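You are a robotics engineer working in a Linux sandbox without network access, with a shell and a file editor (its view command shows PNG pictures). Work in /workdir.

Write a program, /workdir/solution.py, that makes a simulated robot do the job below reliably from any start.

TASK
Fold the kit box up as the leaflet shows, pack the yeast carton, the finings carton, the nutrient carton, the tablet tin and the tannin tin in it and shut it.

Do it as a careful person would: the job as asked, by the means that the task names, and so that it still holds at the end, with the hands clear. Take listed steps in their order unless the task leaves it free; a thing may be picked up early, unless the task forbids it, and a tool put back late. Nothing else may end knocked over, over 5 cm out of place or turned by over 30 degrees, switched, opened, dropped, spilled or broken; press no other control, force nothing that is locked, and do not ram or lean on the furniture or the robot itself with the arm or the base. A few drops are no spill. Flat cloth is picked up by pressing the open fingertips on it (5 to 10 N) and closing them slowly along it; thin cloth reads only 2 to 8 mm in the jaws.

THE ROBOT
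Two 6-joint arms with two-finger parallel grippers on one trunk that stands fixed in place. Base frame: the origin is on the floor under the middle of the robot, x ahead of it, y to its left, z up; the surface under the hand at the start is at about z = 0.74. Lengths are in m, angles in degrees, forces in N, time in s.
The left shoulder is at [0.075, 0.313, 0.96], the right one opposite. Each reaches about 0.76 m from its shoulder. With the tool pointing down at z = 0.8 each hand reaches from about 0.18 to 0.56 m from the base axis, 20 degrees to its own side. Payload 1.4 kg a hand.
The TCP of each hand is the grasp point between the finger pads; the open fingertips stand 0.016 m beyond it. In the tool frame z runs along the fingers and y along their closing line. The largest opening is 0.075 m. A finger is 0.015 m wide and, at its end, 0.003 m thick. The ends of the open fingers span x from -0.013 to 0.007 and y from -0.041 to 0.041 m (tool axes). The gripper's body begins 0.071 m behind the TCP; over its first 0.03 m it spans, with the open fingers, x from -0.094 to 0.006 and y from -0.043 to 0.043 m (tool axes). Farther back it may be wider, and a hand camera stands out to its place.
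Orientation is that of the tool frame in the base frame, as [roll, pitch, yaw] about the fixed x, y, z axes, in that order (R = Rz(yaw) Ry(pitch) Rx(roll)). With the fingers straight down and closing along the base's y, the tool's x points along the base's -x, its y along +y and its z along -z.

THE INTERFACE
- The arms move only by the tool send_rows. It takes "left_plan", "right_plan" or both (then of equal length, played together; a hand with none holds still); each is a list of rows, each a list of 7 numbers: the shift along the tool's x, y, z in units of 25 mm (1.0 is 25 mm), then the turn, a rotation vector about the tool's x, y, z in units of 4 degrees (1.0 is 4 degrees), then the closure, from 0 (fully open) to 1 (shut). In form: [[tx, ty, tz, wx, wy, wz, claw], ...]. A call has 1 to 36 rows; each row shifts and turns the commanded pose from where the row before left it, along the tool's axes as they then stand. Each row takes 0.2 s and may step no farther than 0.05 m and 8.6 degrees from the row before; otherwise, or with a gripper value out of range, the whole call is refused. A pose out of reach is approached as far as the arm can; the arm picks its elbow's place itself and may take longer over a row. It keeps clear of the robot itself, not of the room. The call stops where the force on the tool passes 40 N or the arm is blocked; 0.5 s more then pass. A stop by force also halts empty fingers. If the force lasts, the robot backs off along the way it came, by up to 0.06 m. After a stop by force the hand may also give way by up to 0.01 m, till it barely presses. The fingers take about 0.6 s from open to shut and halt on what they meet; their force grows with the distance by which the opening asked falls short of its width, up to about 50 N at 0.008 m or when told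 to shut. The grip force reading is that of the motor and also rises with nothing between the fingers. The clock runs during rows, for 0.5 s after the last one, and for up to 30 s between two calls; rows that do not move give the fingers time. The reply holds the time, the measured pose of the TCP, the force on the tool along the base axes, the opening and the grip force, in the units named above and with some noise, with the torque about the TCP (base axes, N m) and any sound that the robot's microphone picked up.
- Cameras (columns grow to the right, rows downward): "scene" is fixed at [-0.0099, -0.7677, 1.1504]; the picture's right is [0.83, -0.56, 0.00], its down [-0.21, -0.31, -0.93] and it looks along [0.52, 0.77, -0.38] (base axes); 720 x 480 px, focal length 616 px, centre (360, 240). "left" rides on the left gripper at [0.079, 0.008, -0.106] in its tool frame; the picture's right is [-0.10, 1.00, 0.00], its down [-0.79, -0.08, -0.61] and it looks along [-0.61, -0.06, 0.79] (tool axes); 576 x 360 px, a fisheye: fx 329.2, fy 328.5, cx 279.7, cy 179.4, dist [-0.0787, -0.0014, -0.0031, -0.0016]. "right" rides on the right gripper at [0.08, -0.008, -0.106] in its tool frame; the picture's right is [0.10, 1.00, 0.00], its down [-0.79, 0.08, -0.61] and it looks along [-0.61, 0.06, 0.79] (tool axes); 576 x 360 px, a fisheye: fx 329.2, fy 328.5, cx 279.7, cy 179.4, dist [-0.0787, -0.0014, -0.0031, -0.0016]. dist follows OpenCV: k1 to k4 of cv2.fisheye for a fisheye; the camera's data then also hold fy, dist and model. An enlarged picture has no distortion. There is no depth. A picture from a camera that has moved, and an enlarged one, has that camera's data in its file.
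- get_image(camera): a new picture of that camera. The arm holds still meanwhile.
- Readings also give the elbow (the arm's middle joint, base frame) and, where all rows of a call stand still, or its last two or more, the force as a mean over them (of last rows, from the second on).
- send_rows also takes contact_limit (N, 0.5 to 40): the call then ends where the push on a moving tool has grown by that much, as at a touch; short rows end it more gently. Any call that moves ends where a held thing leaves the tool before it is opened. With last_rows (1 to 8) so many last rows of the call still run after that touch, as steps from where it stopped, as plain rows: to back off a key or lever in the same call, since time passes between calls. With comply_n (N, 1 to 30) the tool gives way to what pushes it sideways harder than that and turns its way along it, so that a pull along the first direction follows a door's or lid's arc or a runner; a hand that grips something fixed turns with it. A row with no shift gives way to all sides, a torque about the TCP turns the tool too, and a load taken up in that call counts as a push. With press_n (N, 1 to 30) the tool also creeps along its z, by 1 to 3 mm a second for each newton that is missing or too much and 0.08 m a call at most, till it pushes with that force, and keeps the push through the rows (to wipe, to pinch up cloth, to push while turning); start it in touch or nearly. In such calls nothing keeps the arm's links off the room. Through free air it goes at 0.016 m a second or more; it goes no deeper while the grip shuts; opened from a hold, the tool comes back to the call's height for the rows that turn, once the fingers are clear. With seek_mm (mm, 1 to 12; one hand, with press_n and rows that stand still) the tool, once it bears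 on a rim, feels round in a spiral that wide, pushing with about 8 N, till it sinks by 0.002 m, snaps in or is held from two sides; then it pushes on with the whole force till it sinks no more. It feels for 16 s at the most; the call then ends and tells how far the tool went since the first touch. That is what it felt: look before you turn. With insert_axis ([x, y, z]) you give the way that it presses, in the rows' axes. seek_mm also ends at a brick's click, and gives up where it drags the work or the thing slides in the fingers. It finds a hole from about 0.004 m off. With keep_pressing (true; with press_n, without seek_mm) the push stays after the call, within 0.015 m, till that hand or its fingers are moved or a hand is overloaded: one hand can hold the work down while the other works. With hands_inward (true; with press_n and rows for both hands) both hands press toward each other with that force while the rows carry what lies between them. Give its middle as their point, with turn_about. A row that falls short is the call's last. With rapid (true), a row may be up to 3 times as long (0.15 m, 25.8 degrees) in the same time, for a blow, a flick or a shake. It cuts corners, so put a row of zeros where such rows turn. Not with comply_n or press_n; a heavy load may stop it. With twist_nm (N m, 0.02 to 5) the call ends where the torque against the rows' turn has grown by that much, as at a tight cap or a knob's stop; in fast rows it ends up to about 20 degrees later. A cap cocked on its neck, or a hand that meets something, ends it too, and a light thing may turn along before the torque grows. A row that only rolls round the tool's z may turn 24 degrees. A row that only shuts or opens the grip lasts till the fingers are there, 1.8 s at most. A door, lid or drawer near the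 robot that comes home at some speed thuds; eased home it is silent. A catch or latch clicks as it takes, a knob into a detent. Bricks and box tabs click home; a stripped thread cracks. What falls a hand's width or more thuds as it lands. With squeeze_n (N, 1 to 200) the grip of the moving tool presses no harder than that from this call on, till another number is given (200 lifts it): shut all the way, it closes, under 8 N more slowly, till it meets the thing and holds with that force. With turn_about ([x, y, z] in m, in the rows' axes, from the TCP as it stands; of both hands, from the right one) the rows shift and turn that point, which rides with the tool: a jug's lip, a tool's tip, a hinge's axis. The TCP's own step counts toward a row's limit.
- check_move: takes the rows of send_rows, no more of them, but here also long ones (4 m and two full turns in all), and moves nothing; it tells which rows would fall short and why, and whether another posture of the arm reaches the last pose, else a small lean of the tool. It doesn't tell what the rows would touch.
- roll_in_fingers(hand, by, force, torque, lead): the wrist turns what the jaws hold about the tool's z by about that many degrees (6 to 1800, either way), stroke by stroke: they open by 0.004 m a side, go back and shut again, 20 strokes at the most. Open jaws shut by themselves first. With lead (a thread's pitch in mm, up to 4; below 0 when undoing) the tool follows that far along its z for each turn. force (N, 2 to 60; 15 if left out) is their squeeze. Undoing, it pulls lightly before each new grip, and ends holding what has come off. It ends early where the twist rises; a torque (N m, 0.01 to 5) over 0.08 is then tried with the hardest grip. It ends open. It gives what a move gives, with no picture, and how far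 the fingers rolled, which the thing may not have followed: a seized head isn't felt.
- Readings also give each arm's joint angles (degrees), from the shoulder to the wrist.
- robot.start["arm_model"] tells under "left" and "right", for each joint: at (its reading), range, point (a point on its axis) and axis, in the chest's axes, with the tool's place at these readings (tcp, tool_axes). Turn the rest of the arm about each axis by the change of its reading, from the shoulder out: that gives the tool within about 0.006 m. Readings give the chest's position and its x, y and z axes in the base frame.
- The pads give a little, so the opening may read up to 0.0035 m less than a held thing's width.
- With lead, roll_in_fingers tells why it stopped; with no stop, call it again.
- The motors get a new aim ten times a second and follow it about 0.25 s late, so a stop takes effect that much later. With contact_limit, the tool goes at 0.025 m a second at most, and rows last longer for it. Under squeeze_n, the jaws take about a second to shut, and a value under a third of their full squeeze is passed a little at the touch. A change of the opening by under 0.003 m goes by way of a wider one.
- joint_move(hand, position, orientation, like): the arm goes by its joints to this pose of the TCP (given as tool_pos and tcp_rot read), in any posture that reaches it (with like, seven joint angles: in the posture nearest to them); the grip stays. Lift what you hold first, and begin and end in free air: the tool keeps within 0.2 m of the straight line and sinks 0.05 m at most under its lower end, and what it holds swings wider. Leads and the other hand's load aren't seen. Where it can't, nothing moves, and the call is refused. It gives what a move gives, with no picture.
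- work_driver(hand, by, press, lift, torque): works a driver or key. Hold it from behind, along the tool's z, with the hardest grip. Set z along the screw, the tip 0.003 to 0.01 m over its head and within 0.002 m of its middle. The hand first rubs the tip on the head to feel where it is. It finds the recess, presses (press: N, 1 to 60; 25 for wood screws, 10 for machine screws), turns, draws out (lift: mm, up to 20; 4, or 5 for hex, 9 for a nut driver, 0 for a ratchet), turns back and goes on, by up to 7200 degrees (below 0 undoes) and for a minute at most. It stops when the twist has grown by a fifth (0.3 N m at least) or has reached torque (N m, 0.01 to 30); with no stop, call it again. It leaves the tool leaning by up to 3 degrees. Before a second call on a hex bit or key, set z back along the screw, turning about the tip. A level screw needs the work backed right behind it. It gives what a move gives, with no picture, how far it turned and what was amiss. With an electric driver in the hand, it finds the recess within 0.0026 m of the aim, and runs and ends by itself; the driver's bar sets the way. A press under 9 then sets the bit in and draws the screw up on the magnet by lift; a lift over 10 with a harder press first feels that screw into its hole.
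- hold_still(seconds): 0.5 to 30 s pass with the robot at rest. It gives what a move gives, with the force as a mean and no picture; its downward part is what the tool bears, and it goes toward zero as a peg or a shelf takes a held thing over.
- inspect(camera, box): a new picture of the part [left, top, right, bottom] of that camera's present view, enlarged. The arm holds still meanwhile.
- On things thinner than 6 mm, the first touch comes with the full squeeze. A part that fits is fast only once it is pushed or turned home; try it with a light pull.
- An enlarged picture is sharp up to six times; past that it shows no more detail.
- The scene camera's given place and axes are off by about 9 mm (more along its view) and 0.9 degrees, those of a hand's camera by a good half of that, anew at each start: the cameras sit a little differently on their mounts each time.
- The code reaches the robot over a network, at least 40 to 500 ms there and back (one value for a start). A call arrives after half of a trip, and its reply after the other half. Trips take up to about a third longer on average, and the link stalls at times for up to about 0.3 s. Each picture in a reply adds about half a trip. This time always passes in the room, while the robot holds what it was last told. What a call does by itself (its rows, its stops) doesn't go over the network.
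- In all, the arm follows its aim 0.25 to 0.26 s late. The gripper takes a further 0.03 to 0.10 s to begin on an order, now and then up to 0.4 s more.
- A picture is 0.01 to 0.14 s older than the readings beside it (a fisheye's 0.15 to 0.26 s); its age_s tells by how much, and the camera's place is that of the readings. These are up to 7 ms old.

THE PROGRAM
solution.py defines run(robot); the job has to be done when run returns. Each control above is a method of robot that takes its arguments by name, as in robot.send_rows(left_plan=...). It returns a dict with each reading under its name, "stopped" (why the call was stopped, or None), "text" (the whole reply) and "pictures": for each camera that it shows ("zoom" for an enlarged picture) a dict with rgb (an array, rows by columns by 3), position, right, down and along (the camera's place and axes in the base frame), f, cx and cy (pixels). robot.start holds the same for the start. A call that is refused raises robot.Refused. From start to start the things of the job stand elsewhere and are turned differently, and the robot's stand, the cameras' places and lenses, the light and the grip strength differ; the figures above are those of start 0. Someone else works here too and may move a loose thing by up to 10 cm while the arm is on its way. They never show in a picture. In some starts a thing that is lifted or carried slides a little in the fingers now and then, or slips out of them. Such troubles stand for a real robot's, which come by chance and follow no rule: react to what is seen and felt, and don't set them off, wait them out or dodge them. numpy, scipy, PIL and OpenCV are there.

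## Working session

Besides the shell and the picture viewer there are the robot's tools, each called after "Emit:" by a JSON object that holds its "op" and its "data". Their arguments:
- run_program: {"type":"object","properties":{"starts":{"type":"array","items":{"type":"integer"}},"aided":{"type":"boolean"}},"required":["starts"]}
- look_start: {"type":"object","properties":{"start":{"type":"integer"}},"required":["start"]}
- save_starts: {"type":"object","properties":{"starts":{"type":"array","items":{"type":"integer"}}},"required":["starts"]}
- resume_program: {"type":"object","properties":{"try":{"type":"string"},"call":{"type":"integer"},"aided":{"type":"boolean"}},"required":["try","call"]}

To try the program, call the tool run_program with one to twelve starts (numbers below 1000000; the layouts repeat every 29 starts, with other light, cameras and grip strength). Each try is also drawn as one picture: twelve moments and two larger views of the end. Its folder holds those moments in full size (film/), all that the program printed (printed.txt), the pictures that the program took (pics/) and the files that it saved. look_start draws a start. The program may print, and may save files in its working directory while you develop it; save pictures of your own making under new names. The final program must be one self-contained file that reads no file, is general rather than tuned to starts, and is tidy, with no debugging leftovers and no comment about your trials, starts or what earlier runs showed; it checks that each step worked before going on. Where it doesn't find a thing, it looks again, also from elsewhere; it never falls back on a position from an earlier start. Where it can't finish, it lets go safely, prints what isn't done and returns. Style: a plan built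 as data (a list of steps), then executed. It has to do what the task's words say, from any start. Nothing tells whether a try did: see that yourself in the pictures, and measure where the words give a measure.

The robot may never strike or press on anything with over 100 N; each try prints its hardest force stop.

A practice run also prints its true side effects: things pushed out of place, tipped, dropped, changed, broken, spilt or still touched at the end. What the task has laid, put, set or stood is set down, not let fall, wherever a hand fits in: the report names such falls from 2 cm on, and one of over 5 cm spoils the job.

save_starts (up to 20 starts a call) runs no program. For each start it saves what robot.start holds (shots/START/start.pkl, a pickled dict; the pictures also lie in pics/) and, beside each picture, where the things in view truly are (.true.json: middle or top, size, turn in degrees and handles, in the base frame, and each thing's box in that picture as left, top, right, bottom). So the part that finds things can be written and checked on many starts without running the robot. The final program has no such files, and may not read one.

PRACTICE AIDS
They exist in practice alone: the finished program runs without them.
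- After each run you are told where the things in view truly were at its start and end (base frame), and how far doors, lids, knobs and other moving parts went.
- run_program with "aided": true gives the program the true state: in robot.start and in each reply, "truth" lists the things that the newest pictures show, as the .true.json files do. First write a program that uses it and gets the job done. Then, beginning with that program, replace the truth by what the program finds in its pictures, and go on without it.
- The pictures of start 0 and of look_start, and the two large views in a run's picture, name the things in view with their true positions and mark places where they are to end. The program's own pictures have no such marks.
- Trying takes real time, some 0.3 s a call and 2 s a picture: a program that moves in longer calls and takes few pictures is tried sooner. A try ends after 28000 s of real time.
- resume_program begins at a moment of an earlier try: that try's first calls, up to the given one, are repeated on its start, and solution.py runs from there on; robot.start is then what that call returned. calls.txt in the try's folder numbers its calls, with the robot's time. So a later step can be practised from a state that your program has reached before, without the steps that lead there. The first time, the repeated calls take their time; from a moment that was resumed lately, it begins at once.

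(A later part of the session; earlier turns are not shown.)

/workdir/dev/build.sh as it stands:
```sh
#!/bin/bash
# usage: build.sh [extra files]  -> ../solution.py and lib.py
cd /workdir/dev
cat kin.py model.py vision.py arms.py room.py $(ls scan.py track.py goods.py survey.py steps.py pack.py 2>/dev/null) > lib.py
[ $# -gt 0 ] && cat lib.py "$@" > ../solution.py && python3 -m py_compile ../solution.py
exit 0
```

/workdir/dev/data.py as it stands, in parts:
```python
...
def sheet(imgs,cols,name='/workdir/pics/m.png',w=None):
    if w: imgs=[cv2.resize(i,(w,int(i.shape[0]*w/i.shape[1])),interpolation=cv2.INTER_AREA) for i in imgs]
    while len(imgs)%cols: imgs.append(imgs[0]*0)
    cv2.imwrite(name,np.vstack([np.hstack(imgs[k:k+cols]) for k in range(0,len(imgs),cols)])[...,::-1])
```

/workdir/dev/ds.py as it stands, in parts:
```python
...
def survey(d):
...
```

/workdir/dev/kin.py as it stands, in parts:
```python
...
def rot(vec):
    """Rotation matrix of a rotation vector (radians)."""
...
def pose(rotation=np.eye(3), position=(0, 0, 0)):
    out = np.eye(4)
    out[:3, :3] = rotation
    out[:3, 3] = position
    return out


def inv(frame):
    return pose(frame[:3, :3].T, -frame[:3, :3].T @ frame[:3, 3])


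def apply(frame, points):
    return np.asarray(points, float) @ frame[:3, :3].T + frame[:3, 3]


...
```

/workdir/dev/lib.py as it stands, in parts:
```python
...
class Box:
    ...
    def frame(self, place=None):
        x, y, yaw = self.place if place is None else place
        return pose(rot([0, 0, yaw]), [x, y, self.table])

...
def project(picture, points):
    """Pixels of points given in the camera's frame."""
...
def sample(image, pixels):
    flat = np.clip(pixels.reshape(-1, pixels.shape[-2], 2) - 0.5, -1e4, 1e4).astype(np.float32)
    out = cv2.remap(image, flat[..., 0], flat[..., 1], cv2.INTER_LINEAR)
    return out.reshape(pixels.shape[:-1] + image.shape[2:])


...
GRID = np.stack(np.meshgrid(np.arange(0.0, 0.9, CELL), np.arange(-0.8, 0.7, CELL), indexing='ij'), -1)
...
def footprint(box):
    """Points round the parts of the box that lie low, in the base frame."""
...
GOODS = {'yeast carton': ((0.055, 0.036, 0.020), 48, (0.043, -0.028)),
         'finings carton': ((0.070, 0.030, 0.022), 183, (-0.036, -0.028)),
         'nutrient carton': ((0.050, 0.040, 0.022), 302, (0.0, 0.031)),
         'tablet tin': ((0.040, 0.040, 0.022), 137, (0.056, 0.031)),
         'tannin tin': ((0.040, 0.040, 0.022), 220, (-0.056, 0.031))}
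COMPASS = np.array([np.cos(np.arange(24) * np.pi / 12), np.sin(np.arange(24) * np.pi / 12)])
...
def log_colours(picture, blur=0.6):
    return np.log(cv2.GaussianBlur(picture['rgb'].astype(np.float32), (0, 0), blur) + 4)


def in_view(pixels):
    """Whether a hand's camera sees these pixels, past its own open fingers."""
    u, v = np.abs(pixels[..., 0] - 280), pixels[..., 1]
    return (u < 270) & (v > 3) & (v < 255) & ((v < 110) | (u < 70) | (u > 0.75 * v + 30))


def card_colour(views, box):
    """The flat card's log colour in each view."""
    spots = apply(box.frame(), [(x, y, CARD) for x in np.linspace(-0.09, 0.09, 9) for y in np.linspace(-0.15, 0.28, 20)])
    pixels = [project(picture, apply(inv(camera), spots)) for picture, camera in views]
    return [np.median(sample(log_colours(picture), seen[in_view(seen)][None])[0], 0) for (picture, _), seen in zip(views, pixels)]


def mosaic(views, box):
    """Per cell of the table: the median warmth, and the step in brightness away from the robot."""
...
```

```bash
cd /workdir/dev; cat survey.py scan.py goods.py dbg.py exp23.py exp17.py
```

```text
# ---------------------------------------------------------------- calibration
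SIGHT = unit([-0.45, 0, 0.89])       # a free line of sight of the hand's camera, over the fingertips
STAND = np.array([[-0.3, -0.455, 0.825], [0.155, 0.455, 0.882]])      # the robot's own shoulder board
ERROR_SPREAD = np.r_[[0.04] * 6, np.radians([1e-3, 0.1, 0.08, 0.3, 0.3, 0.01]), np.radians([0.15] + [0.08] * 5),
                     [0.005] * 3, [0.006] * 3]
ERROR_PRIOR = np.r_[[0.0] * 6, np.radians([0, 0.05, 0.03, 0.3, 0.2, 0]), np.radians([-0.2] + [-0.08] * 5), [0.0] * 6]


def stand_clearance(arm, points):
    """Distance of the hand from the robot's shoulder board and from its own arm's foot."""
    board = np.linalg.norm(np.maximum(0, np.maximum(STAND[0] - points, points - STAND[1])), axis=1)
    foot = np.linalg.norm(points[:, :2] - arm.chain.points[0, :2], axis=1) - 0.06
    return min(board.min(), np.where(points[:, 2] > STAND[1, 2], foot, 1.0).min())


def beyond_box(box, points):
    """How far points reach past the flat blank's far side, toward the leaflet that leans back there."""
    local = apply(inv(box.frame()), points)
    far = np.sign(np.cos(box.place[2]))
    return (far * local[:, 0] - SIDE_END - 0.35 * local[:, 2]).max()


class Survey:
    """Finds the arms' errors and the blank's place together, from many pictures of the flat blank."""

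    def __init__(self, mover, box):
        self.mover, self.box = mover, box
        self.views, self.tips, self.pictures = [], {}, {}
        self.table = box.table

    def poses(self, arm, count):
        """Reachable, safe and widely different joint poses from which the hand's camera sees the blank."""
        random = np.random.default_rng(0)
        base, found = arm.chain.points[0], []
        for _ in range(900):
            target = apply(self.box.frame(), [random.uniform(-0.06, 0.06), random.uniform(-0.12, 0.22), 0])
            outward = unit(np.r_[target[:2] - base[:2], 0])
            tool = hand(np.zeros(3), np.r_[random.uniform(-0.55, 0.55, 2), -1], turn(UP, random.uniform(-105, 105)) @ -outward)
            sight = tool[:3, :3] @ SIGHT
            tool[:3, 3] = target - sight * random.uniform(0.22, 0.36) - tool[:3, :3] @ arm.seat[:3, 3]
            if sight[2] > -0.62:
                continue
            points = hand_points(tool, FULL_OPENING)
            if points[:, 2].min() < self.table + 0.075 or beyond_box(self.box, points) > 0 \
                    or stand_clearance(arm, points) < 0.05:
                continue
            q, miss = arm.solve(tool, seed_for(arm, tool), 0.12)
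            if miss < 1e-3:
                found.append(q)
            if len(found) >= 70:
                break
        chosen = [arm.joints()]
        while found and len(chosen) <= count:
            apart = [min(np.linalg.norm((q - c) * [1.5, 1, 1, 1, 1.5, 0.6]) for c in chosen) for q in found]
            chosen.append(found.pop(int(np.argmax(apart))))
        order = [chosen.pop(0)]
        while chosen:
            order.append(chosen.pop(int(np.argmin([np.abs(q - order[-1]).max() for q in chosen]))))
        return order[1:]

    def match(self, arm, state, picture, reach):
        _, seen = match_flat(picture, inv(self.box.frame()) @ arm.camera(state), reach)
        if seen is not None and seen[3].sum() > 16:
            self.views.append((arm, state, seen))

    def settle(self, arm):
        """Fit, and leave out the views that do not agree with the rest."""
        while True:
            self.adjust(arm)
            own, scatter = [view for view in self.views if view[0] is arm], self.scatter(arm)
            if len(own) < 3 or max(scatter) < 0.002:
                return len(own)
            self.views = [view for view in self.views if view is not own[int(np.argmax(scatter))]]

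    def review(self, arm):
        """Match all of an arm's pictures again, now that its errors are known."""
        self.views = [view for view in self.views if view[0] is not arm]
        for state, picture in self.pictures[arm]:
            self.match(arm, state, picture, 0.012)
        return self.settle(arm)

    def look(self, arm):
        picture = self.mover.robot.get_image(camera=arm.side)['pictures'][arm.side]
        self.pictures.setdefault(arm, []).append((arm.state(), picture))
        self.match(arm, arm.state(), picture, 0.036 if sum(view[0] is arm for view in self.views) < 4 else 0.016)
        if len(self.tips.get(arm, [])) < 2:
            zoom = self.mover.robot.inspect(camera=arm.side, box=[140, 40, 420, 260])['pictures']['zoom']
            tips = fingertip_rays(zoom, arm.mount(), arm.opening)
            if tips is not None:
                self.tips.setdefault(arm, []).append((tips, arm.opening))
        self.settle(arm)

    def adjust(self, *arms):
        """Least squares over these arms' errors, and over the blank's place if the right arm is among them."""
        free_box = any(arm.side == 'right' for arm in arms)
        views = [view for view in self.views if view[0] in arms]
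        spread = np.r_[np.tile(ERROR_SPREAD, len(arms)), [0.05, 0.05, 0.2, 0.002] if free_box else []]
        prior = np.r_[np.tile(ERROR_PRIOR, len(arms)), [*self.box.place, self.table] if free_box else []]
        now = np.r_[np.concatenate([arm.errors for arm in arms]), [*self.box.place, self.box.table] if free_box else []]

        def misses(x):
            errors = {arm: x[24 * k:24 * k + 24] for k, arm in enumerate(arms)}
            to_box = inv(pose(rot([0, 0, x[-2]]), [x[-4], x[-3], x[-1]]) if free_box else self.box.frame())
            parts = [seen[3] * edge_misses(seen, to_box @ arm.camera(state, errors[arm])) * 1000
                     for arm, state, seen in views]
            parts = [part / (1 + (part / 2.0) ** 2) ** 0.25 * 0.5 for part in parts]
            for arm in arms:
                for tips, opening in self.tips.get(arm, []):
                    corners = apply(inv(arm.mount(errors[arm])), fingertip_corners(opening))
                    parts.append(np.cross(tips, corners).ravel() / 0.0004)
            return np.concatenate(parts + [(x - prior) / spread])

        x = least_squares(misses, now, x_scale=spread, max_nfev=8).x
        for k, arm in enumerate(arms):
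            arm.errors = x[24 * k:24 * k + 24]
        if free_box:
            self.box.place, self.box.table = x[-4:-1], x[-1]

    def scatter(self, arm):
        """Root mean square miss (m) of each of the arm's views."""
        return [np.sqrt(np.mean(edge_misses(seen, inv(self.box.frame()) @ arm.camera(state)) ** 2))
                for owner, state, seen in self.views if owner is arm]


def seed_for(arm, tool):
    return arm.chain.inverse(tool[None])[0][0]


# ---------------------------------------------------------------- the table and what stands on it
def log_colours(picture, blur=0.6):
    return np.log(cv2.GaussianBlur(picture['rgb'].astype(np.float32), (0, 0), blur) + 4)


def in_view(pixels):
    """Whether a hand's camera sees these pixels, past its own open fingers."""
    u, v = np.abs(pixels[..., 0] - 280), pixels[..., 1]
    return (u < 270) & (v > 3) & (v < 255) & ((v < 110) | (u < 70) | (u > 0.75 * v + 30))


def card_colour(views, box):
    """The flat card's log colour in each view."""
    spots = apply(box.frame(), [(x, y, CARD) for x in np.linspace(-0.09, 0.09, 9) for y in np.linspace(-0.15, 0.28, 20)])
    pixels = [project(picture, apply(inv(camera), spots)) for picture, camera in views]
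    return [np.median(sample(log_colours(picture), seen[in_view(seen)][None])[0], 0) for (picture, _), seen in zip(views, pixels)]


def mosaic(views, box):
    """Per cell of the table: the median warmth, and the step in brightness away from the robot."""
    points, layers = np.dstack([GRID, np.full(GRID.shape[:2], box.table)]), []
    for (picture, camera), card in zip(views, card_colour(views, box)):
        pixels = project(picture, apply(inv(camera), points))
        colour = sample(log_colours(picture, 1.0), pixels) - card
        layer = np.dstack([colour[..., 0] - colour[..., 2], np.abs(gaussian_filter1d(colour.mean(2), 1, 0, order=1))])
        layers.append(np.ma.array(layer, mask=np.repeat(~in_view(pixels)[..., None], 2, 2)))
    return np.ma.median(np.ma.array(layers), 0).filled(0).astype(np.float32).transpose(2, 0, 1)


def best_fit(image, inside, outside, yaws, allowed, table):
    """The frame in which the image is highest within one rectangle (x0, x1, y0, y1) and lowest in the rest of another."""
    offsets, found = np.stack(np.meshgrid(*[np.arange(-56, 57) * CELL] * 2, indexing='ij'), -1), []
    for yaw in yaws:
        x, y = np.moveaxis(offsets @ turn(UP, yaw)[:2, :2], -1, 0)
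        within, around = (np.clip(np.min([x - a, b - x, y - c, d - y], 0) / CELL + 0.5, 0, 1) for a, b, c, d in (inside, outside))
        around = around - within
        score = cv2.filter2D(image, -1, np.float32(within / within.sum() - around / max(around.sum(), 1)))
        at = np.unravel_index(np.where(allowed, score, -np.inf).argmax(), score.shape)
        found.append((score[at], yaw, *GRID[at]))
    _, yaw, x, y = max(found)
    return pose(turn(UP, yaw), [x, y, table])


def scan_room(room, views, box):
    """Find the table's near edge, the tray and the leaflet, in pictures that show the flat blank."""
    warmth, step = mosaic(views, box)
    x, y, centre = GRID[..., 0], GRID[..., 1], box.frame()[:3, 3]
    near = footprint(box)[:, 0].min()
    line = (-0.004, 0.004, -0.28, 0.28)
    edge = best_fit(np.minimum(step, 0.04), line, (-0.004, 0.03, -0.28, 0.28), range(-4, 5, 2),
                    (x > near - 0.15) & (x < near + 0.02) & (np.abs(y - centre[1] / 2) < CELL), box.table)
    tray = best_fit(np.float32((warmth < -0.42) | (warmth > 0.35)), (-0.1, 0.1, -0.115, 0.115), (-0.125, 0.125, -0.14, 0.14),
                    range(-90, 90, 4), (x > edge[0, 3] + 0.06) & (np.abs(y) < 0.55), box.table)
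    paper = np.float32((warmth < -0.24) & (Slab(tray, [-0.11, -0.125, -1], [0.11, 0.125, 1]).distance(np.dstack([GRID, x])) > 0))
    leaflet = best_fit(paper, (0, 0.035, -0.21, 0.21), (-0.035, 0.035, -0.25, 0.25), range(-45, 46, 2), x > centre[0] + 0.08, box.table)
    room.table, room.edge = box.table, edge
    room.things = {'tray': Slab(tray, [-0.1, -0.115, 0], [0.1, 0.115, 0.028]),
                   'leaflet foot': Slab(leaflet, [-0.004, -0.225, 0], [0.2, 0.225, 0.01]),
                   'leaflet': Slab(leaflet @ pose(turn([0, 1, 0], 35)), [0, -0.225, 0], [0.01, 0.225, 0.32]),
                   'beyond': Slab(pose(position=(0, 0, box.table)), [0, -2, 0], [1, -0.74, 0.3])}
    room.map()


# ---------------------------------------------------------------- the goods
# name: size, hue, place in the box
GOODS = {'yeast carton': ((0.055, 0.036, 0.020), 48, (0.043, -0.028)),
         'finings carton': ((0.070, 0.030, 0.022), 183, (-0.036, -0.028)),
         'nutrient carton': ((0.050, 0.040, 0.022), 302, (0.0, 0.031)),
         'tablet tin': ((0.040, 0.040, 0.022), 137, (0.056, 0.031)),
         'tannin tin': ((0.040, 0.040, 0.022), 220, (-0.056, 0.031))}
COMPASS = np.array([np.cos(np.arange(24) * np.pi / 12), np.sin(np.arange(24) * np.pi / 12)])


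class Good:
    """A carton or tin as it lies: the frame under its middle, its size along that frame, and how badly it fitted."""

    def __init__(self, name, frame, size, misfit):
        self.name, self.frame, self.size, self.misfit = name, frame, np.array(size), misfit
        self.round = 'tin' in name and size[0] == size[1]

    def corners(self):
        rim = COMPASS.T if self.round else np.array([(1, 1), (1, -1), (-1, 1), (-1, -1)])
        return np.vstack([np.c_[rim * self.size[:2] / 2, np.full(len(rim), z)] for z in (0, self.size[2])])

    def slab(self):
        return Slab(self.frame, self.size * [-0.5, -0.5, 0], self.size * [0.5, 0.5, 1])


def colour_blobs(picture, card, name):
    """Outlines (pixels) of the patches that have this thing's colour; card is the card's log colour in that camera."""
    logs = log_colours(picture) - card
    red, blue = logs[..., 0] - logs[..., 1] + 0.13, logs[..., 2] - logs[..., 1] - 0.25
    off = (np.degrees(np.arctan2(blue, red)) - GOODS[name][1] + 180) % 360 - 180
    mask = (np.abs(off) < 21) & (np.hypot(red, blue) > 0.19) & (picture['rgb'].max(2) > 20)
    if 'nutrient' in name:
        mask = (red > 0.36 + 0.2 * np.maximum(0, -blue - 0.55)) & (blue < -0.25) & (logs.mean(2) > np.percentile(logs.mean(2), 80) - 1.6)
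    mask = cv2.morphologyEx(np.uint8(mask), cv2.MORPH_OPEN, np.ones((2, 2), np.uint8)) & mask
    count, labels, stats, _ = cv2.connectedComponentsWithStats(cv2.dilate(mask, np.ones((9, 9), np.uint8)))
    blobs = [np.argwhere((labels == k) & (mask > 0))[:, ::-1] for k in 1 + np.argsort(-stats[1:, 4])[:4]]
    return [cv2.convexHull(np.int32(blob))[:, 0] + 0.5 for blob in blobs if len(blob) > 60]


def find_good(name, picture, camera, card, floor):
    """The thing as it best explains a patch of its colour, or None."""
    found, size = [], GOODS[name][0]
    for outline in colour_blobs(picture, card, name):
        lines = rays(picture, outline) @ camera[:3, :3].T
        sight = unit(lines.min(0) + lines.max(0))
        if sight[2] > -0.4:
            continue
        distance = (floor + 0.011 - camera[2, 3]) / sight[2]
        middle, facing = camera[:3, 3] + distance * sight, hand(np.zeros(3), sight, [1, 0.1, 0])[:3, :3]

        def reach(directions):
            local = directions @ facing
            return (local[:, :2] / local[:, 2:] @ COMPASS).max(0) * distance
        for posture, order in enumerate(((0, 1, 2), (0, 2, 1), (1, 2, 0))):
            good = Good(name, None, np.take(size, order), 0.0)

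            def misses(x):
                good.frame = pose(rot([0, 0, x[2]]), [x[0], x[1], floor])
                return reach(apply(good.frame, good.corners()) - camera[:3, 3]) - reach(lines)
            yaw = min(np.radians(np.arange(0, 180, 15)), key=lambda yaw: np.std(misses([*middle[:2], yaw])))
            fit = least_squares(misses, [*middle[:2], yaw], x_scale=[0.001, 0.001, 0.03], max_nfev=15)
            good.misfit = np.sqrt(np.mean(misses(fit.x) ** 2)) + 0.0008 * (posture > 0)
            found.append(good)
    return min((good for good in found if good.misfit < 0.012), key=lambda good: good.misfit, default=None)


import numpy as np, pickle, time, base64, zlib, sys
np.set_printoptions(precision=1,suppress=True,linewidth=200)
SHORT={'left side':'side-','right side':'side+','left front ear':'front ear-','right front ear':'front ear+','left back ear':'back ear-','right back ear':'back ear+','front wall':'front','wall top':'top','inner wall':'inner','back wall':'back','lid':'lid','lid flap':'flap','left lid wing':'wing-','right lid wing':'wing+'}
class Log:
    def __init__(self, robot):
        self.r=robot; self.start=robot.start; self.Refused=robot.Refused; self.items=[]; self.note={}; self.extra={}; self.mover=None; self.box=None; self.shown={}
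        self.items.append(('start',{},self.strip(robot.start),{})); self.truth=robot.start.get('truth',[]); self.n=0; self.last=robot.start
    def strip(self,r):
        o={k:v for k,v in r.items() if k!='pictures'}
        o['pictures']={c:{k:v for k,v in p.items() if k!='rgb'} for c,p in r.get('pictures',{}).items()}
        return o
    def __getattr__(self,n):
        f=getattr(self.r,n)
        def g(**kw):
            r=f(**kw); self.n+=1
            note=dict(self.note)
            if self.mover: note['arms']={s:dict(aim=a.aim.copy(),goal=a.goal.copy(),lean=a.lean.copy(),errors=a.errors.copy(),state=a.state(),camera=a.camera(),tool=a.tool(),opening=a.opening) for s,a in self.mover.arms.items()}
            if self.box: note['box']=(self.box.place.copy(),self.box.table,dict(self.box.angles))
            self.items.append((n,kw,self.strip(r),note))
            if 'truth' in r: self.truth=list({t['name']:t for t in self.truth+r['truth']}.values())
            if n=='send_rows': self.last=r
            self.trace(n,kw,r)
            if r.get('stopped') and 'left the tool' not in r['stopped']: print('  STOP',self.n,r['stopped'].split(';')[0].replace('(the readings are from after the stop)','').replace('stopped in ',''))
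            return r
        return g
    def trace(self,n,kw,r):
        f=sys._getframe(2); names=[]
        while f and len(names)<2:
            if f.f_code.co_name not in ('send','follow','line','g','<lambda>','<listcomp>','swing'): names.append(f.f_code.co_name)
            f=f.f_back
        t=f"{self.n} {names[0][:9]}"
        if n not in ('send_rows',): t+=' '+n
        if self.mover and self.box and self.truth and 'gauge' in self.extra:
            b=self.truebox(); T=self.extra['gauge']@pose(rot([0,0,b[2]]),[b[0],b[1],self.box.table])
            for s,a in self.mover.arms.items():
                if s+'_plan' in kw:
                    a.take(r); tl=inv(T)@a.tool(); p=apply(tl,[0,0,TIP])*1000; g=apply(inv(T)@self.mover.here(a).tool,[0,0,TIP])*1000; F=a.force@T[:3,:3]
                    t+=f" {s[0].upper()}({p[0]:.0f},{p[1]:.0f},{p[2]:.0f}) m({p[0]-g[0]:.0f},{p[1]-g[1]:.0f},{p[2]-g[2]:.0f}) z({np.degrees(np.arcsin(tl[0,2])):.0f},{np.degrees(np.arcsin(tl[1,2])):.0f}) F({F[0]:.0f},{F[1]:.0f},{F[2]:.0f}) o{a.opening*1000:.1f} g{r[s+'_finger_force']:.0f}"
        if self.truth:
            now=self.true(); old=self.shown
            for k in list(now)+[k for k in old if k not in now]:
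                v=now.get(k,0); o=old.get(k,0)
                if (k=='box' and (o==0 or np.abs(np.array(v)-o).max()>1.1)) or (k!='box' and abs(v-o)>1.4):
                    t+=' '+k.replace('front ear','fe').replace('back ear','be')+'='+(f'{v:.0f}' if k!='box' else ','.join(f'{c:.0f}' for c in v)); old[k]=v
            self.shown=old
        for l in r.get('text','').split('\n'):
            if any(w in l for w in ('sound','hear','click','thud')): t+=' ['+l[:60]+']'
        if r.get('stopped'): t+=' STOP '+r['stopped'][11:50]
        open('trace.txt','a').write(t+'\n')
    def say(self,*a):
        t=' '.join(f'{x:.2f}' if isinstance(x,float) else np.array2string(x,precision=2) if isinstance(x,np.ndarray) else str(x) for x in a).replace("'",''); open('trace.txt','a').write('# '+t+'\n')
    def true(self):
        o={}
        for t in self.truth:
            if t['name']=='kit box': o['box']=(*[round(c*1000) for c in t['centre']],t['yaw'],t['tilt'])
            elif t['name'][8:] in SHORT and abs(t['now'])>0.25: o[SHORT[t['name'][8:]]]=round(t['now'],1)
        return o
    def save(self):
        pickle.dump(self.items,open('log.pkl','wb'))
    def checkpoint(self,name,quiet=False,**extra):
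        self.extra.update(extra)
        d=dict(arms={s:{k:v for k,v in a.__dict__.items() if k!='chain'} for s,a in self.mover.arms.items()},box=dict(self.box.__dict__),n=self.n,truth=self.truth,extra={**getattr(self,'extra',{}),**extra},start={k:v for k,v in self.items[0][2].items()})
        pickle.dump(d,open(f'ck_{name}.pkl','wb'))
        if not quiet: print('CHECKPOINT',name,'call',self.n)
    def restore(self):
        d=pickle.loads(zlib.decompress(base64.b64decode(STATE))); self.items[0]=('start',{},d['start'],{})
        self.start=d['start']; mv=Mover(self); self.mover=mv; self.n=d['n']
        for s,a in mv.arms.items(): a.__dict__.update(d['arms'][s])
        self.box=Box(0,0,0,0); self.box.__dict__.update(d['box']); self.extra=d['extra']; box=self.box
        self.truth=list({t['name']:t for t in d['start'].get('truth',[])+d.get('truth',[])+self.truth}.values())
        return mv,self.box
    def zoom(self,centre,half=0.09):
        p=self.items[0][2]['pictures']['scene']; c=apply(inv(read_camera(p)),centre); u,v=project(p,c); h=p['f']*half/c[2]
        return self.inspect(camera='scene',box=[int(max(0,u-1.5*h)),int(max(0,v-h)),int(min(720,u+1.5*h)),int(min(480,v+h))])
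    def usetruth(self):
        for t in self.truth:
            if t['name'][8:] in SHORT: self.box.angles[SHORT[t['name'][8:]]]=t['now']
    def rep(self,tag,side='right'):
        a=self.mover.arms[side]; t=apply(inv(self.box.frame())@a.tool(),[0,0,TIP]); g=apply(inv(self.box.frame())@self.mover.here(a).tool,[0,0,TIP])
        print(self.n,tag,'tip',t*1000,'miss',(t-g)*1000,'F',a.force@self.box.frame()[:3,:3],'o',round(a.opening*1000,1),self.last.get(side+'_finger_force'),str(self.true()).replace("'",''),[l for l in self.last.get('text','').split('\n') if 'sound' in l or 'hear' in l or 'click' in l] or '')
    def ang(self,name):
        return [t['now'] for t in self.truth if SHORT.get(t['name'][8:])==name][0] if any(SHORT.get(t['name'][8:])==name for t in self.truth) else 0.0
    def truebox(self):
        t=[t for t in self.truth if t['name']=='kit box'][0]; return np.array([*t['centre'][:2],np.radians(t['yaw'])])
    def sync(self):
        """box pose and angles from the truth, in the calibrated frame"""
        t=self.truebox(); T=pose(rot([0,0,t[2]]),[t[0],t[1],self.box.table])
        if 'gauge' not in self.extra: self.extra['gauge']=self.box.frame()@inv(T)
        T=self.extra['gauge']@T; self.box.place=np.array([T[0,3],T[1,3],np.arctan2(T[1,0],T[0,0])]); self.usetruth()
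        return self.box.frame()

class Aided(Job):
    def locate(self, arm=None):
        if arm is not None: self.robot.get_image(camera=arm.side)
        self.robot.sync()
        if arm is not None: self.robot.checkpoint(str(self.robot.n),quiet=True)
    def true_room(self, edge=None):
        from scipy.ndimage import distance_transform_edt
        T={t['name']:t for t in self.robot.truth}; G=self.robot.extra['gauge']; P=np.dstack([GRID,np.full(GRID.shape[:2],.74)])
        free=GRID[...,0]>edge
        goods=[t for n,t in T.items() if 'carton' in n or ' tin' in n]; yaw=np.radians(goods[0]['yaw']); R=rot([0,0,yaw]); C=np.array([t['centre'] for t in goods])@R; c=(C.min(0)+C.max(0))/2@R.T
        self.room.things['tray']=Slab(G@pose(R,[c[0],c[1],.74]),[-.1,-.115,0],[.1,.115,.028])
        if 'kit box leaflet' in T:
            l=T['kit box leaflet']; F=G@pose(rot([0,0,np.radians(l['yaw']+90)]),[*l['centre'][:2],.74])
            self.room.things['foot']=Slab(F,[-.1,-.23,0],[.1,.23,.01]); self.room.things['leaflet']=Slab(F@pose(turn([0,1,0],35),[-.095,0,0]),[0,-.23,0],[.01,.23,.32])
        for s in self.room.things.values(): free&=s.distance(P)>0.001
        self.room.free=distance_transform_edt(free)*CELL
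def run(robot):
    robot=Log(robot); mv,box=robot.restore(); job=Aided(robot,mv,box); job.true_room(.19); robot.sync(); mock=robot.r.__class__.__name__=='Mock'
    def do(f,*a,fake=None):
        if mock and f.__name__=='fold_flap': box.angles[a[0]]=fake or 80; [t.update(now=fake or 80) for t in robot.truth if SHORT.get(t['name'][8:])==a[0]]
        ok=f(*a); print(f.__name__,a,ok,robot.n); robot.say(robot.true())
        if mock and a: 
            for t in robot.truth:
                if SHORT.get(t['name'][8:])==a[0]: t['now']=fake or 80; box.angles[a[0]]=t['now']
        for fn,ang in (('roll_front',{'front':90,'top':85,'inner':95,'side+':89,'side-':89,'front ear+':90,'front ear-':90}),('lift_lid',{'lid':12,'back':16}),('raise_back',{'lid':8,'back':48})):
            if mock and f.__name__==fn:
                box.angles.update(ang); [t.update(now=ang[SHORT[t['name'][8:]]]) for t in robot.truth if SHORT.get(t['name'][8:]) in ang]
        return ok is not False or mock
    stages=[('tipped',[(job.fold_flap,('side+',60),60),(job.tip_blank,('side-',),14)]),
            ('sides',[(job.fold_flap,('side-',LEAST),None),(job.fold_flap,('side+',LEAST),None)]),
            ('ears',[(job.turn_ear,(n,),None) for n in ('front ear+','front ear-','back ear-','back ear+')]),
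            ('top',[(job.fold_flap,('top',66),80),(job.fold_flap,('front',15),22)]),('front',[(job.roll_front,(),None)]),
            ('pressed',[(job.turn_ear,(n,82),88) for n in ('back ear-','back ear+')]),
            ('flaps',[(job.fold_flap,(n,v),k) for n,v,k in (('wing+',88,90),('wing-',88,90),('flap',50,60))]),('raised',[(job.raise_back,(),None)]),('lowered',[(job.lower_lid,(),None)]),('shut',[(job.tuck_flap,(),None)])]
    names=[s[0] for s in stages]; done=robot.extra.get('stage')
    for name,steps in stages[names.index(FROM):names.index(UNTIL)+1]:
        if not all(do(f,*a,fake=k) for f,a,k in steps): break
        robot.checkpoint(name,stage=name)
    robot.save()
FROM,UNTIL,LEAST='shut','shut',76
def press_to(job, arm, way_at, want, rounds=2):
    """Raise or ease the push till the reading is the wanted one."""
    ask = want
    for _ in range(rounds):
        if abs(arm.force[2] - want) < 1.5: break
        ask += np.clip(want - arm.force[2], -6, 6)
        job.mover.follow(arm, [way_at(ask)], rest=2)
    return ask

def pinch2(job, arm, name, L, al, mode, F=20, N=14, pin=0.013, pull=3, lean=45):
    mv, robot, box = job.mover, job.robot, job.box
    job.locate(); c, lean = job.creases(arm, name, L, (al,), pin, (lean, 40, 35, 30))
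    O = min(0.075, L + pin + .005)
    job.set_down(arm, c, -3, O, F - 4, .7); out = [job.st(arm, c, name)]
    ask = press_to(job, arm, lambda f: c.way(-3, O, f - 4, .7), F - 4) + 4 if 0 else F
    ask = press_to(job, arm, lambda f: c.way(-3, O, f, .75), F, 3) if not mv.follow(arm, [c.way(-3, O, F - 2, .75)], rest=2) else F
    c.pin = c.measure(arm)[0]
    def W(t, span, opening, share, pl=pull):
        w = c.way(t, span, ask, share, pull=pl); w.opening = opening; return w
    if mode == 'pos':
        for _ in range(2):
            if not mv.follow(arm, [W(-3, c.span(0, 0), L - .014, .8, 0)], rest=6, squeeze_n=6): break
        out.append(job.st(arm, c, name)); o = arm.opening - (N - 4) / 4300
        c.pin = c.measure(arm)[0]
        mv.follow(arm, [W(-3, arm.opening, o, .9)], rest=5, squeeze_n=200)
    else:
        o = L - .014
        for _ in range(2):
            if not mv.follow(arm, [W(-3, c.span(0, 0), o, .85)], rest=6, squeeze_n=N): break
    out.append(job.st(arm, c, name)); c.pin = c.measure(arm)[0]; span = arm.opening
    for ts in ((0, 4, 8, 12), (16, 20, 25), np.linspace(30, lean, 4)):
        mv.follow(arm, [W(t, span, o, min(1, .9 + t / 40)) for t in ts]); out.append(job.st(arm, c, name)); t = ts[-1]
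        if robot.ang(name) < t / 2: break
    mv.follow(arm, [c.way(t, O, 6) for t in (t, t, *np.linspace(t, 0, 8))], squeeze_n=8); mv.line(arm, c.way(0, O, lift=.07), .015, free=True)
    print(name, mode, F, N, f'ask{ask:.0f}', ', '.join(out), '->', robot.ang(name), robot.true()['box'][:2])

def calibrate(robot):
    mv=Mover(robot); robot.mover=mv
    b=[t for t in robot.truth if t['name']=='kit box'][0]
    box=Box(*b['centre'][:2],np.radians(b['yaw']),0.74); robot.box=box; job=Job(robot,mv,box)
    sv=Survey(mv,box)
    for arm,other,n in ((job.right,job.left,13),(job.left,job.right,12)):
        job.park(other)
        for q in sv.poses(arm,n):
            mv.swing(arm,q,FULL_OPENING); sv.look(arm)
        k=len(sv.scatter(arm)); sv.review(arm)
        print('err',np.degrees(arm.errors[:6]),arm.errors[18:21]*1000,'views',k,'scatter',np.array(sv.scatter(arm))*1000)
    print('box',box.place[:2]*1000,np.degrees(box.place[2]),box.table,b['centre'],b['yaw'])
    job.park(job.left); robot.sync()
    robot.checkpoint('cal')
    return job

def run(robot):
    robot=Log(robot); job=calibrate(robot)
    modes=('pos','sq') if robot.truebox()[0]<.37 else ('sq','pos')
    for k,(name,L,al) in enumerate((('side-',.0485,0),('side+',.0485,0),('wing-',.04,.222),('wing+',.04,.222),('flap',.04,0))):
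        pinch2(job,job.right,name,L,al,modes[k%2])
    robot.save()
```

```bash
cd /workdir/dev; cat t8.py ds.py mock.py data.py; cat kin.py | sed -n 1,60p
```

```text
from ds import *
import time
np.set_printoptions(precision=1,suppress=True,linewidth=200)
for d in ('027_start12','027_start8','021_start4'):
    views,box,ck=survey(d); r=Room(); t=time.time(); scan_room(r,views,box); T={t['name']:t for t in ck['start'].get('truth',[])+ck.get('truth',[])}
    yaw=lambda f: round(np.degrees(np.arctan2(f[1,0],f[0,0])))
    print(d,round(time.time()-t,1),'edge',r.edge[:2,3]*1000,yaw(r.edge),[(n,r.things[n].frame[:2,3]*1000,yaw(r.things[n].frame)) for n in ('tray','leaflet foot')],[(n,T[n]['centre'],T[n]['yaw']) for n in T if 'tray' in n or 'leaf' in n])
    cards=card_colour(views,box); b=T['kit box']; G=box.frame()@inv(pose(rot([0,0,np.radians(b['yaw'])]),[*b['centre'][:2],box.table]))
    for n in GOODS:
        o=[]
        for (p,c),card in zip(views,cards):
            g=find_good(n,p,c,card,box.table+.003)
            if g and g.misfit<.003 and n in T: e=(g.frame[:3,3]-apply(G,T[n]['centre']))[:2]*1000; o.append('(%.0f,%.0f,%.0f m%.1f%s)'%(*e,0 if g.round else (yaw(g.frame)-T[n]['yaw']+90)%180-90,g.misfit*1000,'' if g.size[2]<.025 else ' S'))
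        print('  ',n,*o)
"""survey pictures of a run with calibrated cameras"""
from data import *
def survey(d):
    d='/workdir/runs/'+d; items=pickle.load(open(d+'/log.pkl','rb')); ck=pickle.load(open(d+'/ck_cal.pkl','rb'))
    files=[f for f in sorted(glob.glob(d+'/pics/*.png')) if not os.path.basename(f).startswith('000')]
    want=[(k,c) for k,it in enumerate(items) if it[0] in ('get_image','inspect') for c in it[2]['pictures']]
    at=dict(zip(want,files[-len(want):])); arms={}
    for s,a in ck['arms'].items(): arms[s]=Arm(s,ck['start']); arms[s].__dict__.update(a)
    out=[]
    for k,it in enumerate(items[:ck['n']+1]):
        if it[0]=='get_image':
            c=it[1]['camera']; p=dict(it[2]['pictures'][c]); p['rgb']=cv2.imread(at[(k,c)])[...,::-1].copy()
            out.append((p,arms[c].camera(it[3]['arms'][c]['state'])))
    box=Box(0,0,0,0); box.__dict__.update(ck['box']); return out,box,ck
"""dry run of ../solution.py against a kinematic mock: mock.py runs/xxx call"""
import sys,pickle,os,runpy,copy,numpy as np
from scipy.spatial.transform import Rotation as R
items=pickle.load(open(f'/workdir/{sys.argv[1]}/log.pkl','rb'))
idx=int(sys.argv[2]) if len(sys.argv)>2 else len(items)-1
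st={}
first=int(open(f'/workdir/{sys.argv[1]}/trace.txt').read().replace('#','\n#').split('\n')[0].split()[0] if 0 else [l for l in open(f'/workdir/{sys.argv[1]}/trace.txt') if l[0]!='#'][0].split()[0]) if os.path.exists(f'/workdir/{sys.argv[1]}/trace.txt') else 1
idx-=first-1
for it in items[:idx+1]: st.update({k:v for k,v in it[2].items() if k!='pictures'})
pics=copy.deepcopy(items[0][2]['pictures'])
for c,p in pics.items(): p['rgb']=np.full((480,720,3) if c=='scene' else (360,576,3),100,np.uint8)
class Mock:
    class Refused(Exception): pass
    start={**st,'pictures':pics}; n=0
    def send_rows(s,left_plan=None,right_plan=None,**kw):
        for side,plan in (('left',left_plan),('right',right_plan)):
            if not plan: continue
            assert len(plan)<=36
            p=np.array(st[side+'_tool_pos'],float); r=R.from_euler('xyz',st[side+'_tcp_rot'],degrees=True)
            for row in plan:
                assert np.linalg.norm(row[:3])<=2 and np.linalg.norm(row[3:6])*4<=8.6,row
                p=p+r.apply(np.array(row[:3])*.025); r=r*R.from_rotvec(np.array(row[3:6])*4,degrees=True)
            st[side+'_tool_pos']=list(p); st[side+'_tcp_rot']=list(r.as_euler('xyz',degrees=True)); st[side+'_opening']=.075*(1-plan[-1][6])
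        s.n+=1
        return {**st,'stopped':None,'text':'','pictures':{}}
    def get_image(s,camera): return {**st,'stopped':None,'text':'','pictures':{camera:pics[camera]}}
    def inspect(s,camera,box): return {**st,'stopped':None,'text':'','pictures':{'zoom':pics[camera]}}
    def hold_still(s,**k): return {**st,'stopped':None,'text':'','pictures':{}}
    joint_move=hold_still
os.makedirs('/tmp/mock',exist_ok=True); os.chdir('/tmp/mock'); os.system('rm -f trace.txt')
m=Mock(); runpy.run_path('/workdir/solution.py')['run'](m); print('mock calls',m.n)
"""hand pictures with believed camera and true box state"""
import pickle,glob,json,os,numpy as np,cv2
from lib import *
SHORT={'left side':'side-','right side':'side+','left front ear':'front ear-','right front ear':'front ear+','left back ear':'back ear-','right back ear':'back ear+','front wall':'front','wall top':'top','inner wall':'inner','back wall':'back','lid':'lid','lid flap':'flap','left lid wing':'wing-','right lid wing':'wing+'}
def load(run):
    d=glob.glob(f'/workdir/runs/{run}*')[0]; items=pickle.load(open(d+'/log.pkl','rb'))
    files=sorted(glob.glob(d+'/pics/*.png')); files=[f for f in files if not os.path.basename(f).startswith('000')]
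    want=[(k,c) for k,it in enumerate(items) if it[0] in ('get_image','inspect') for c in it[2]['pictures']]
    files=files[-len(want):]; out=[]; truth={}
    ck=pickle.load(open(sorted(glob.glob(d+'/ck_*.pkl'))[0],'rb')); G=ck['extra']['gauge']; table=ck['box']['table']
    for t in ck['start'].get('truth',[]): truth[t['name']]=t
    at=dict(zip(want,files))
    for k,it in enumerate(items):
        for t in it[2].get('truth',[]): truth[t['name']]=t
        for c in it[2]['pictures'] if it[0]=='get_image' else ():
            if c=='scene': continue
            f=at[(k,c)]; assert c in f,(f,c)
            p=dict(it[2]['pictures'][c]); p['rgb']=cv2.imread(f)[...,::-1].copy()
            b=truth['kit box']; box=Box(0,0,0,table); box.set_frame(G@pose(rot([0,0,np.radians(b['yaw'])]),[*b['centre'][:2],table]))
            for n,t in truth.items():
                if n[8:] in SHORT: box.angles[SHORT[n[8:]]]=t['now']
            a=it[3]['arms'][c]
            out.append(dict(file=f,picture=p,box=box,camera=a['camera'],tool=a['tool'],opening=a['opening'],side=c,tilt=b['tilt'],arms=it[3]['arms'],before=it[3]['box']))
    return out
def draw(picture,camera,box,col=(0,255,0),img=None):
    img=picture['rgb'].copy() if img is None else img
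    for name,f in panel_frames(box.angles).items():
        o=np.c_[PANELS[name][3],np.full(len(PANELS[name][3]),CARD/2)]
        for a,b in zip(o,np.roll(o,1,0)):
            P=project(picture,apply(inv(camera)@box.frame()@f,np.linspace(a,b,12)))
            for p in P:
                if np.abs(p).max()<3000: cv2.circle(img,(int(p[0]),int(p[1])),1,col,-1)
    return img
def sheet(imgs,cols,name='/workdir/pics/m.png',w=None):
    if w: imgs=[cv2.resize(i,(w,int(i.shape[0]*w/i.shape[1])),interpolation=cv2.INTER_AREA) for i in imgs]
    while len(imgs)%cols: imgs.append(imgs[0]*0)
    cv2.imwrite(name,np.vstack([np.hstack(imgs[k:k+cols]) for k in range(0,len(imgs),cols)])[...,::-1])
import itertools
import re

import cv2
import numpy as np
from scipy.ndimage import distance_transform_edt, gaussian_filter1d, minimum_filter1d
from scipy.optimize import least_squares
from scipy.spatial import cKDTree
from scipy.spatial.transform import Rotation


# ---------------------------------------------------------------- geometry
UP = np.array([0.0, 0.0, 1.0])


def unit(v):
    v = np.asarray(v, float)
    return v / np.linalg.norm(v)


def skew(v):
    return np.array([[0, -v[2], v[1]], [v[2], 0, -v[0]], [-v[1], v[0], 0]])


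def rot(vec):
    """Rotation matrix of a rotation vector (radians)."""
    angle = float(np.sqrt(vec[0] ** 2 + vec[1] ** 2 + vec[2] ** 2))
    if angle < 1e-12:
        return np.eye(3)
    k = skew(np.asarray(vec) / angle)
    return np.eye(3) + np.sin(angle) * k + (1 - np.cos(angle)) * (k @ k)


def rotvec(matrix):
    return Rotation.from_matrix(matrix).as_rotvec()


def turn(axis, degrees):
    return rot(unit(axis) * np.radians(degrees))


def pose(rotation=np.eye(3), position=(0, 0, 0)):
    out = np.eye(4)
    out[:3, :3] = rotation
    out[:3, 3] = position
    return out


def inv(frame):
    return pose(frame[:3, :3].T, -frame[:3, :3].T @ frame[:3, 3])


def apply(frame, points):
    return np.asarray(points, float) @ frame[:3, :3].T + frame[:3, 3]


def about(point, axis, degrees):
    """Motion that turns about a line."""
    rotation = turn(axis, degrees)
    return pose(rotation, np.asarray(point, float) - rotation @ np.asarray(point, float))
```

```bash
cd /workdir/dev; ./build.sh; cat > t9.py <<'E'
from ds import *
ims=[]
for d in ('027_start12','027_start8','021_start4'):
    views,box,ck=survey(d); w,s=mosaic(views,box)
    T={t['name']:t for t in ck['start'].get('truth',[])+ck.get('truth',[])}; print([n for n in T if 'kit box ' not in n])
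    pts=np.dstack([GRID,np.full(GRID.shape[:2],box.table)]); L=[]
    for p,c in views:
        px=project(p,apply(inv(c),pts)); L.append(np.ma.array(sample(p['rgb'].astype(np.float32),px),mask=np.repeat(~in_view(px)[...,None],3,2)))
    m=np.ma.median(np.ma.array(L),0).filled(0).astype(np.uint8)
    ims.append(np.hstack([m[::-1,::-1],np.repeat(np.uint8(np.clip(s*4000,0,255))[::-1,::-1,None],3,2)]))
sheet([cv2.resize(i,None,fx=2,fy=2) for i in ims],1)
E
python3 t9.py
```

```text
['kit box', 'yeast carton', 'finings carton', 'nutrient carton', 'tablet tin', 'tannin tin']
['kit box', 'yeast carton', 'finings carton', 'nutrient carton', 'tablet tin', 'tannin tin']
['kit box', 'yeast carton', 'finings carton', 'nutrient carton', 'tablet tin', 'tannin tin']
```

View /workdir/pics/m.png

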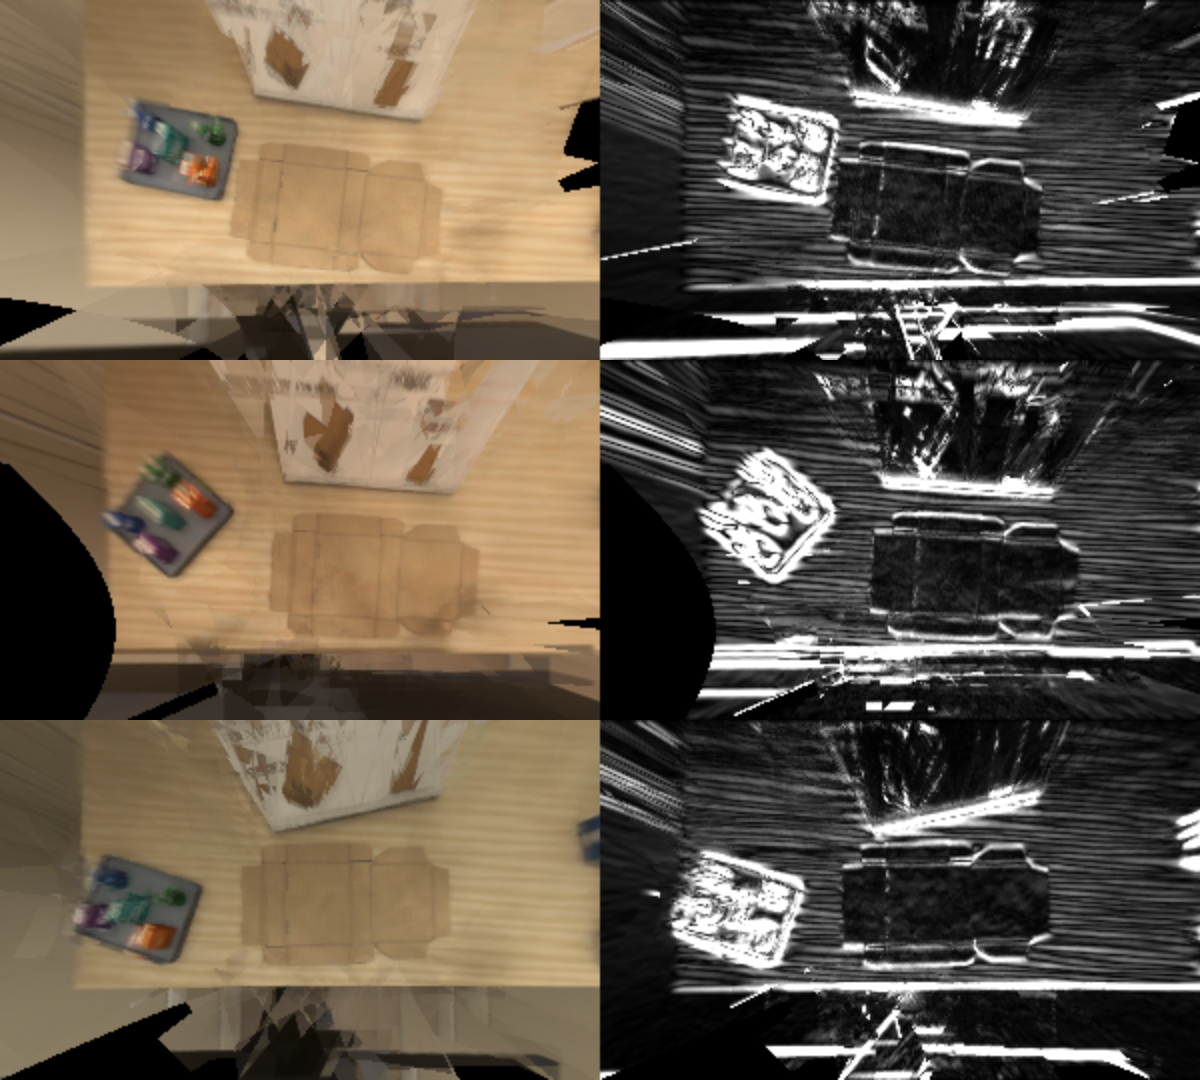

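```bash
cd /workdir/dev; cat > t9.py <<'E'
from ds import *
np.set_printoptions(precision=2,suppress=True,linewidth=200)
for d in ('027_start12','027_start8','021_start4'):
    views,box,ck=survey(d); w,s=mosaic(views,box)
    cols=(GRID[0,:,1]>-0.55)&(GRID[0,:,1]<0.35)
    prof=np.percentile(cv2.dilate(s,np.ones((3,1),np.uint8))[:,cols],20,axis=1)
    print(d,footprint(box)[:,0].min(),np.round(prof[15:70]*1000).astype(int))
    T={t['name']:t for t in ck['start'].get('truth',[])+ck.get('truth',[])}
    b=T['kit box']; G=box.frame()@inv(pose(rot([0,0,np.radians(b['yaw'])]),[*b['centre'][:2],box.table]))
    cards=card_colour(views,box)
    for n in GOODS:
        o=[]
        for (p,c),card in zip(views,cards):
            t=T[n]; F=G@pose(rot([0,0,np.radians(t['yaw'])]),t['centre']); sz=np.array(t['size'])
            pts=apply(F,[[x*sz[0]*.45,y*sz[1]*.45,sz[2]/2] for x,y in (COMPASS.T if 'tin' in n else [(a,b) for a in (-1,-.5,0,.5,1) for b in (-1,1)])]); px=project(p,apply(inv(c),pts))
            if in_view(px).all():
                l=sample(log_colours(p),px[None])[0]-card; red,blue=l[:,0]-l[:,1]+.13,l[:,2]-l[:,1]-.25
                k=np.argsort(np.hypot(red,blue))[-4:]; o.append((np.degrees(np.arctan2(blue[k].mean(),red[k].mean()))%360,np.hypot(red,blue)[k].mean()))
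        print('  ',n,np.array(o).T.round(2).tolist() if n[0]=='y' else np.median(o,0) if o else '')
E
python3 t9.py
```

```text
027_start12 0.21373331949198585 [10 11 13 12 13 18 18 16 41 25  6  5  5  3  4  4  3  4  4  5 11 43 66 67 63 45 19 18 17 18 17 18 17 12 12 13 14 15 15 14 10 11 10  8  7  6  6  6  6  6  7  8  8  7  7]
   yeast carton [[51.130001068115234, 50.689998626708984], [0.7799999713897705, 0.699999988079071]]
   finings carton [181.53   0.69]
   nutrient carton [302.85   1.16]
   tablet tin [123.32   0.53]
   tannin tin [223.05   0.78]
027_start8 0.2037778279191474 [ 7 10 10 11 10 11 17 16 18 16 16 15  8  5  5 13 33 41 47 83 87 79 60 25 23 20 26 25 20 12  9  8 10 12 16 18 17 17 15 12  9  8  8  7  7  7  7  7  7  8  8  7  7  7  7]
   yeast carton [[50.34000015258789], [0.5899999737739563]]
   finings carton [182.55   0.48]
   nutrient carton [316.08   0.58]
   tablet tin [121.82   0.44]
   tannin tin [228.51   0.65]
021_start4 0.284722778298133 [ 44  25   6   4   2   2   3   2   2   3   2   2   2   2   2   2   3   3   3   3   3   3   3   3   3   4   4   5   9  50 120 131 130  93  44  23  22  22  22  21  25  27  28  27  25  15  10   9  12
  16  21  24  21  16  15]
   yeast carton [[51.27000045776367, 54.619998931884766], [0.6200000047683716, 0.5400000214576721]]
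   finings carton [182.85   0.73]
   nutrient carton [304.29   1.17]
   tablet tin [128.35   0.54]
   tannin tin [222.12   0.79]
```

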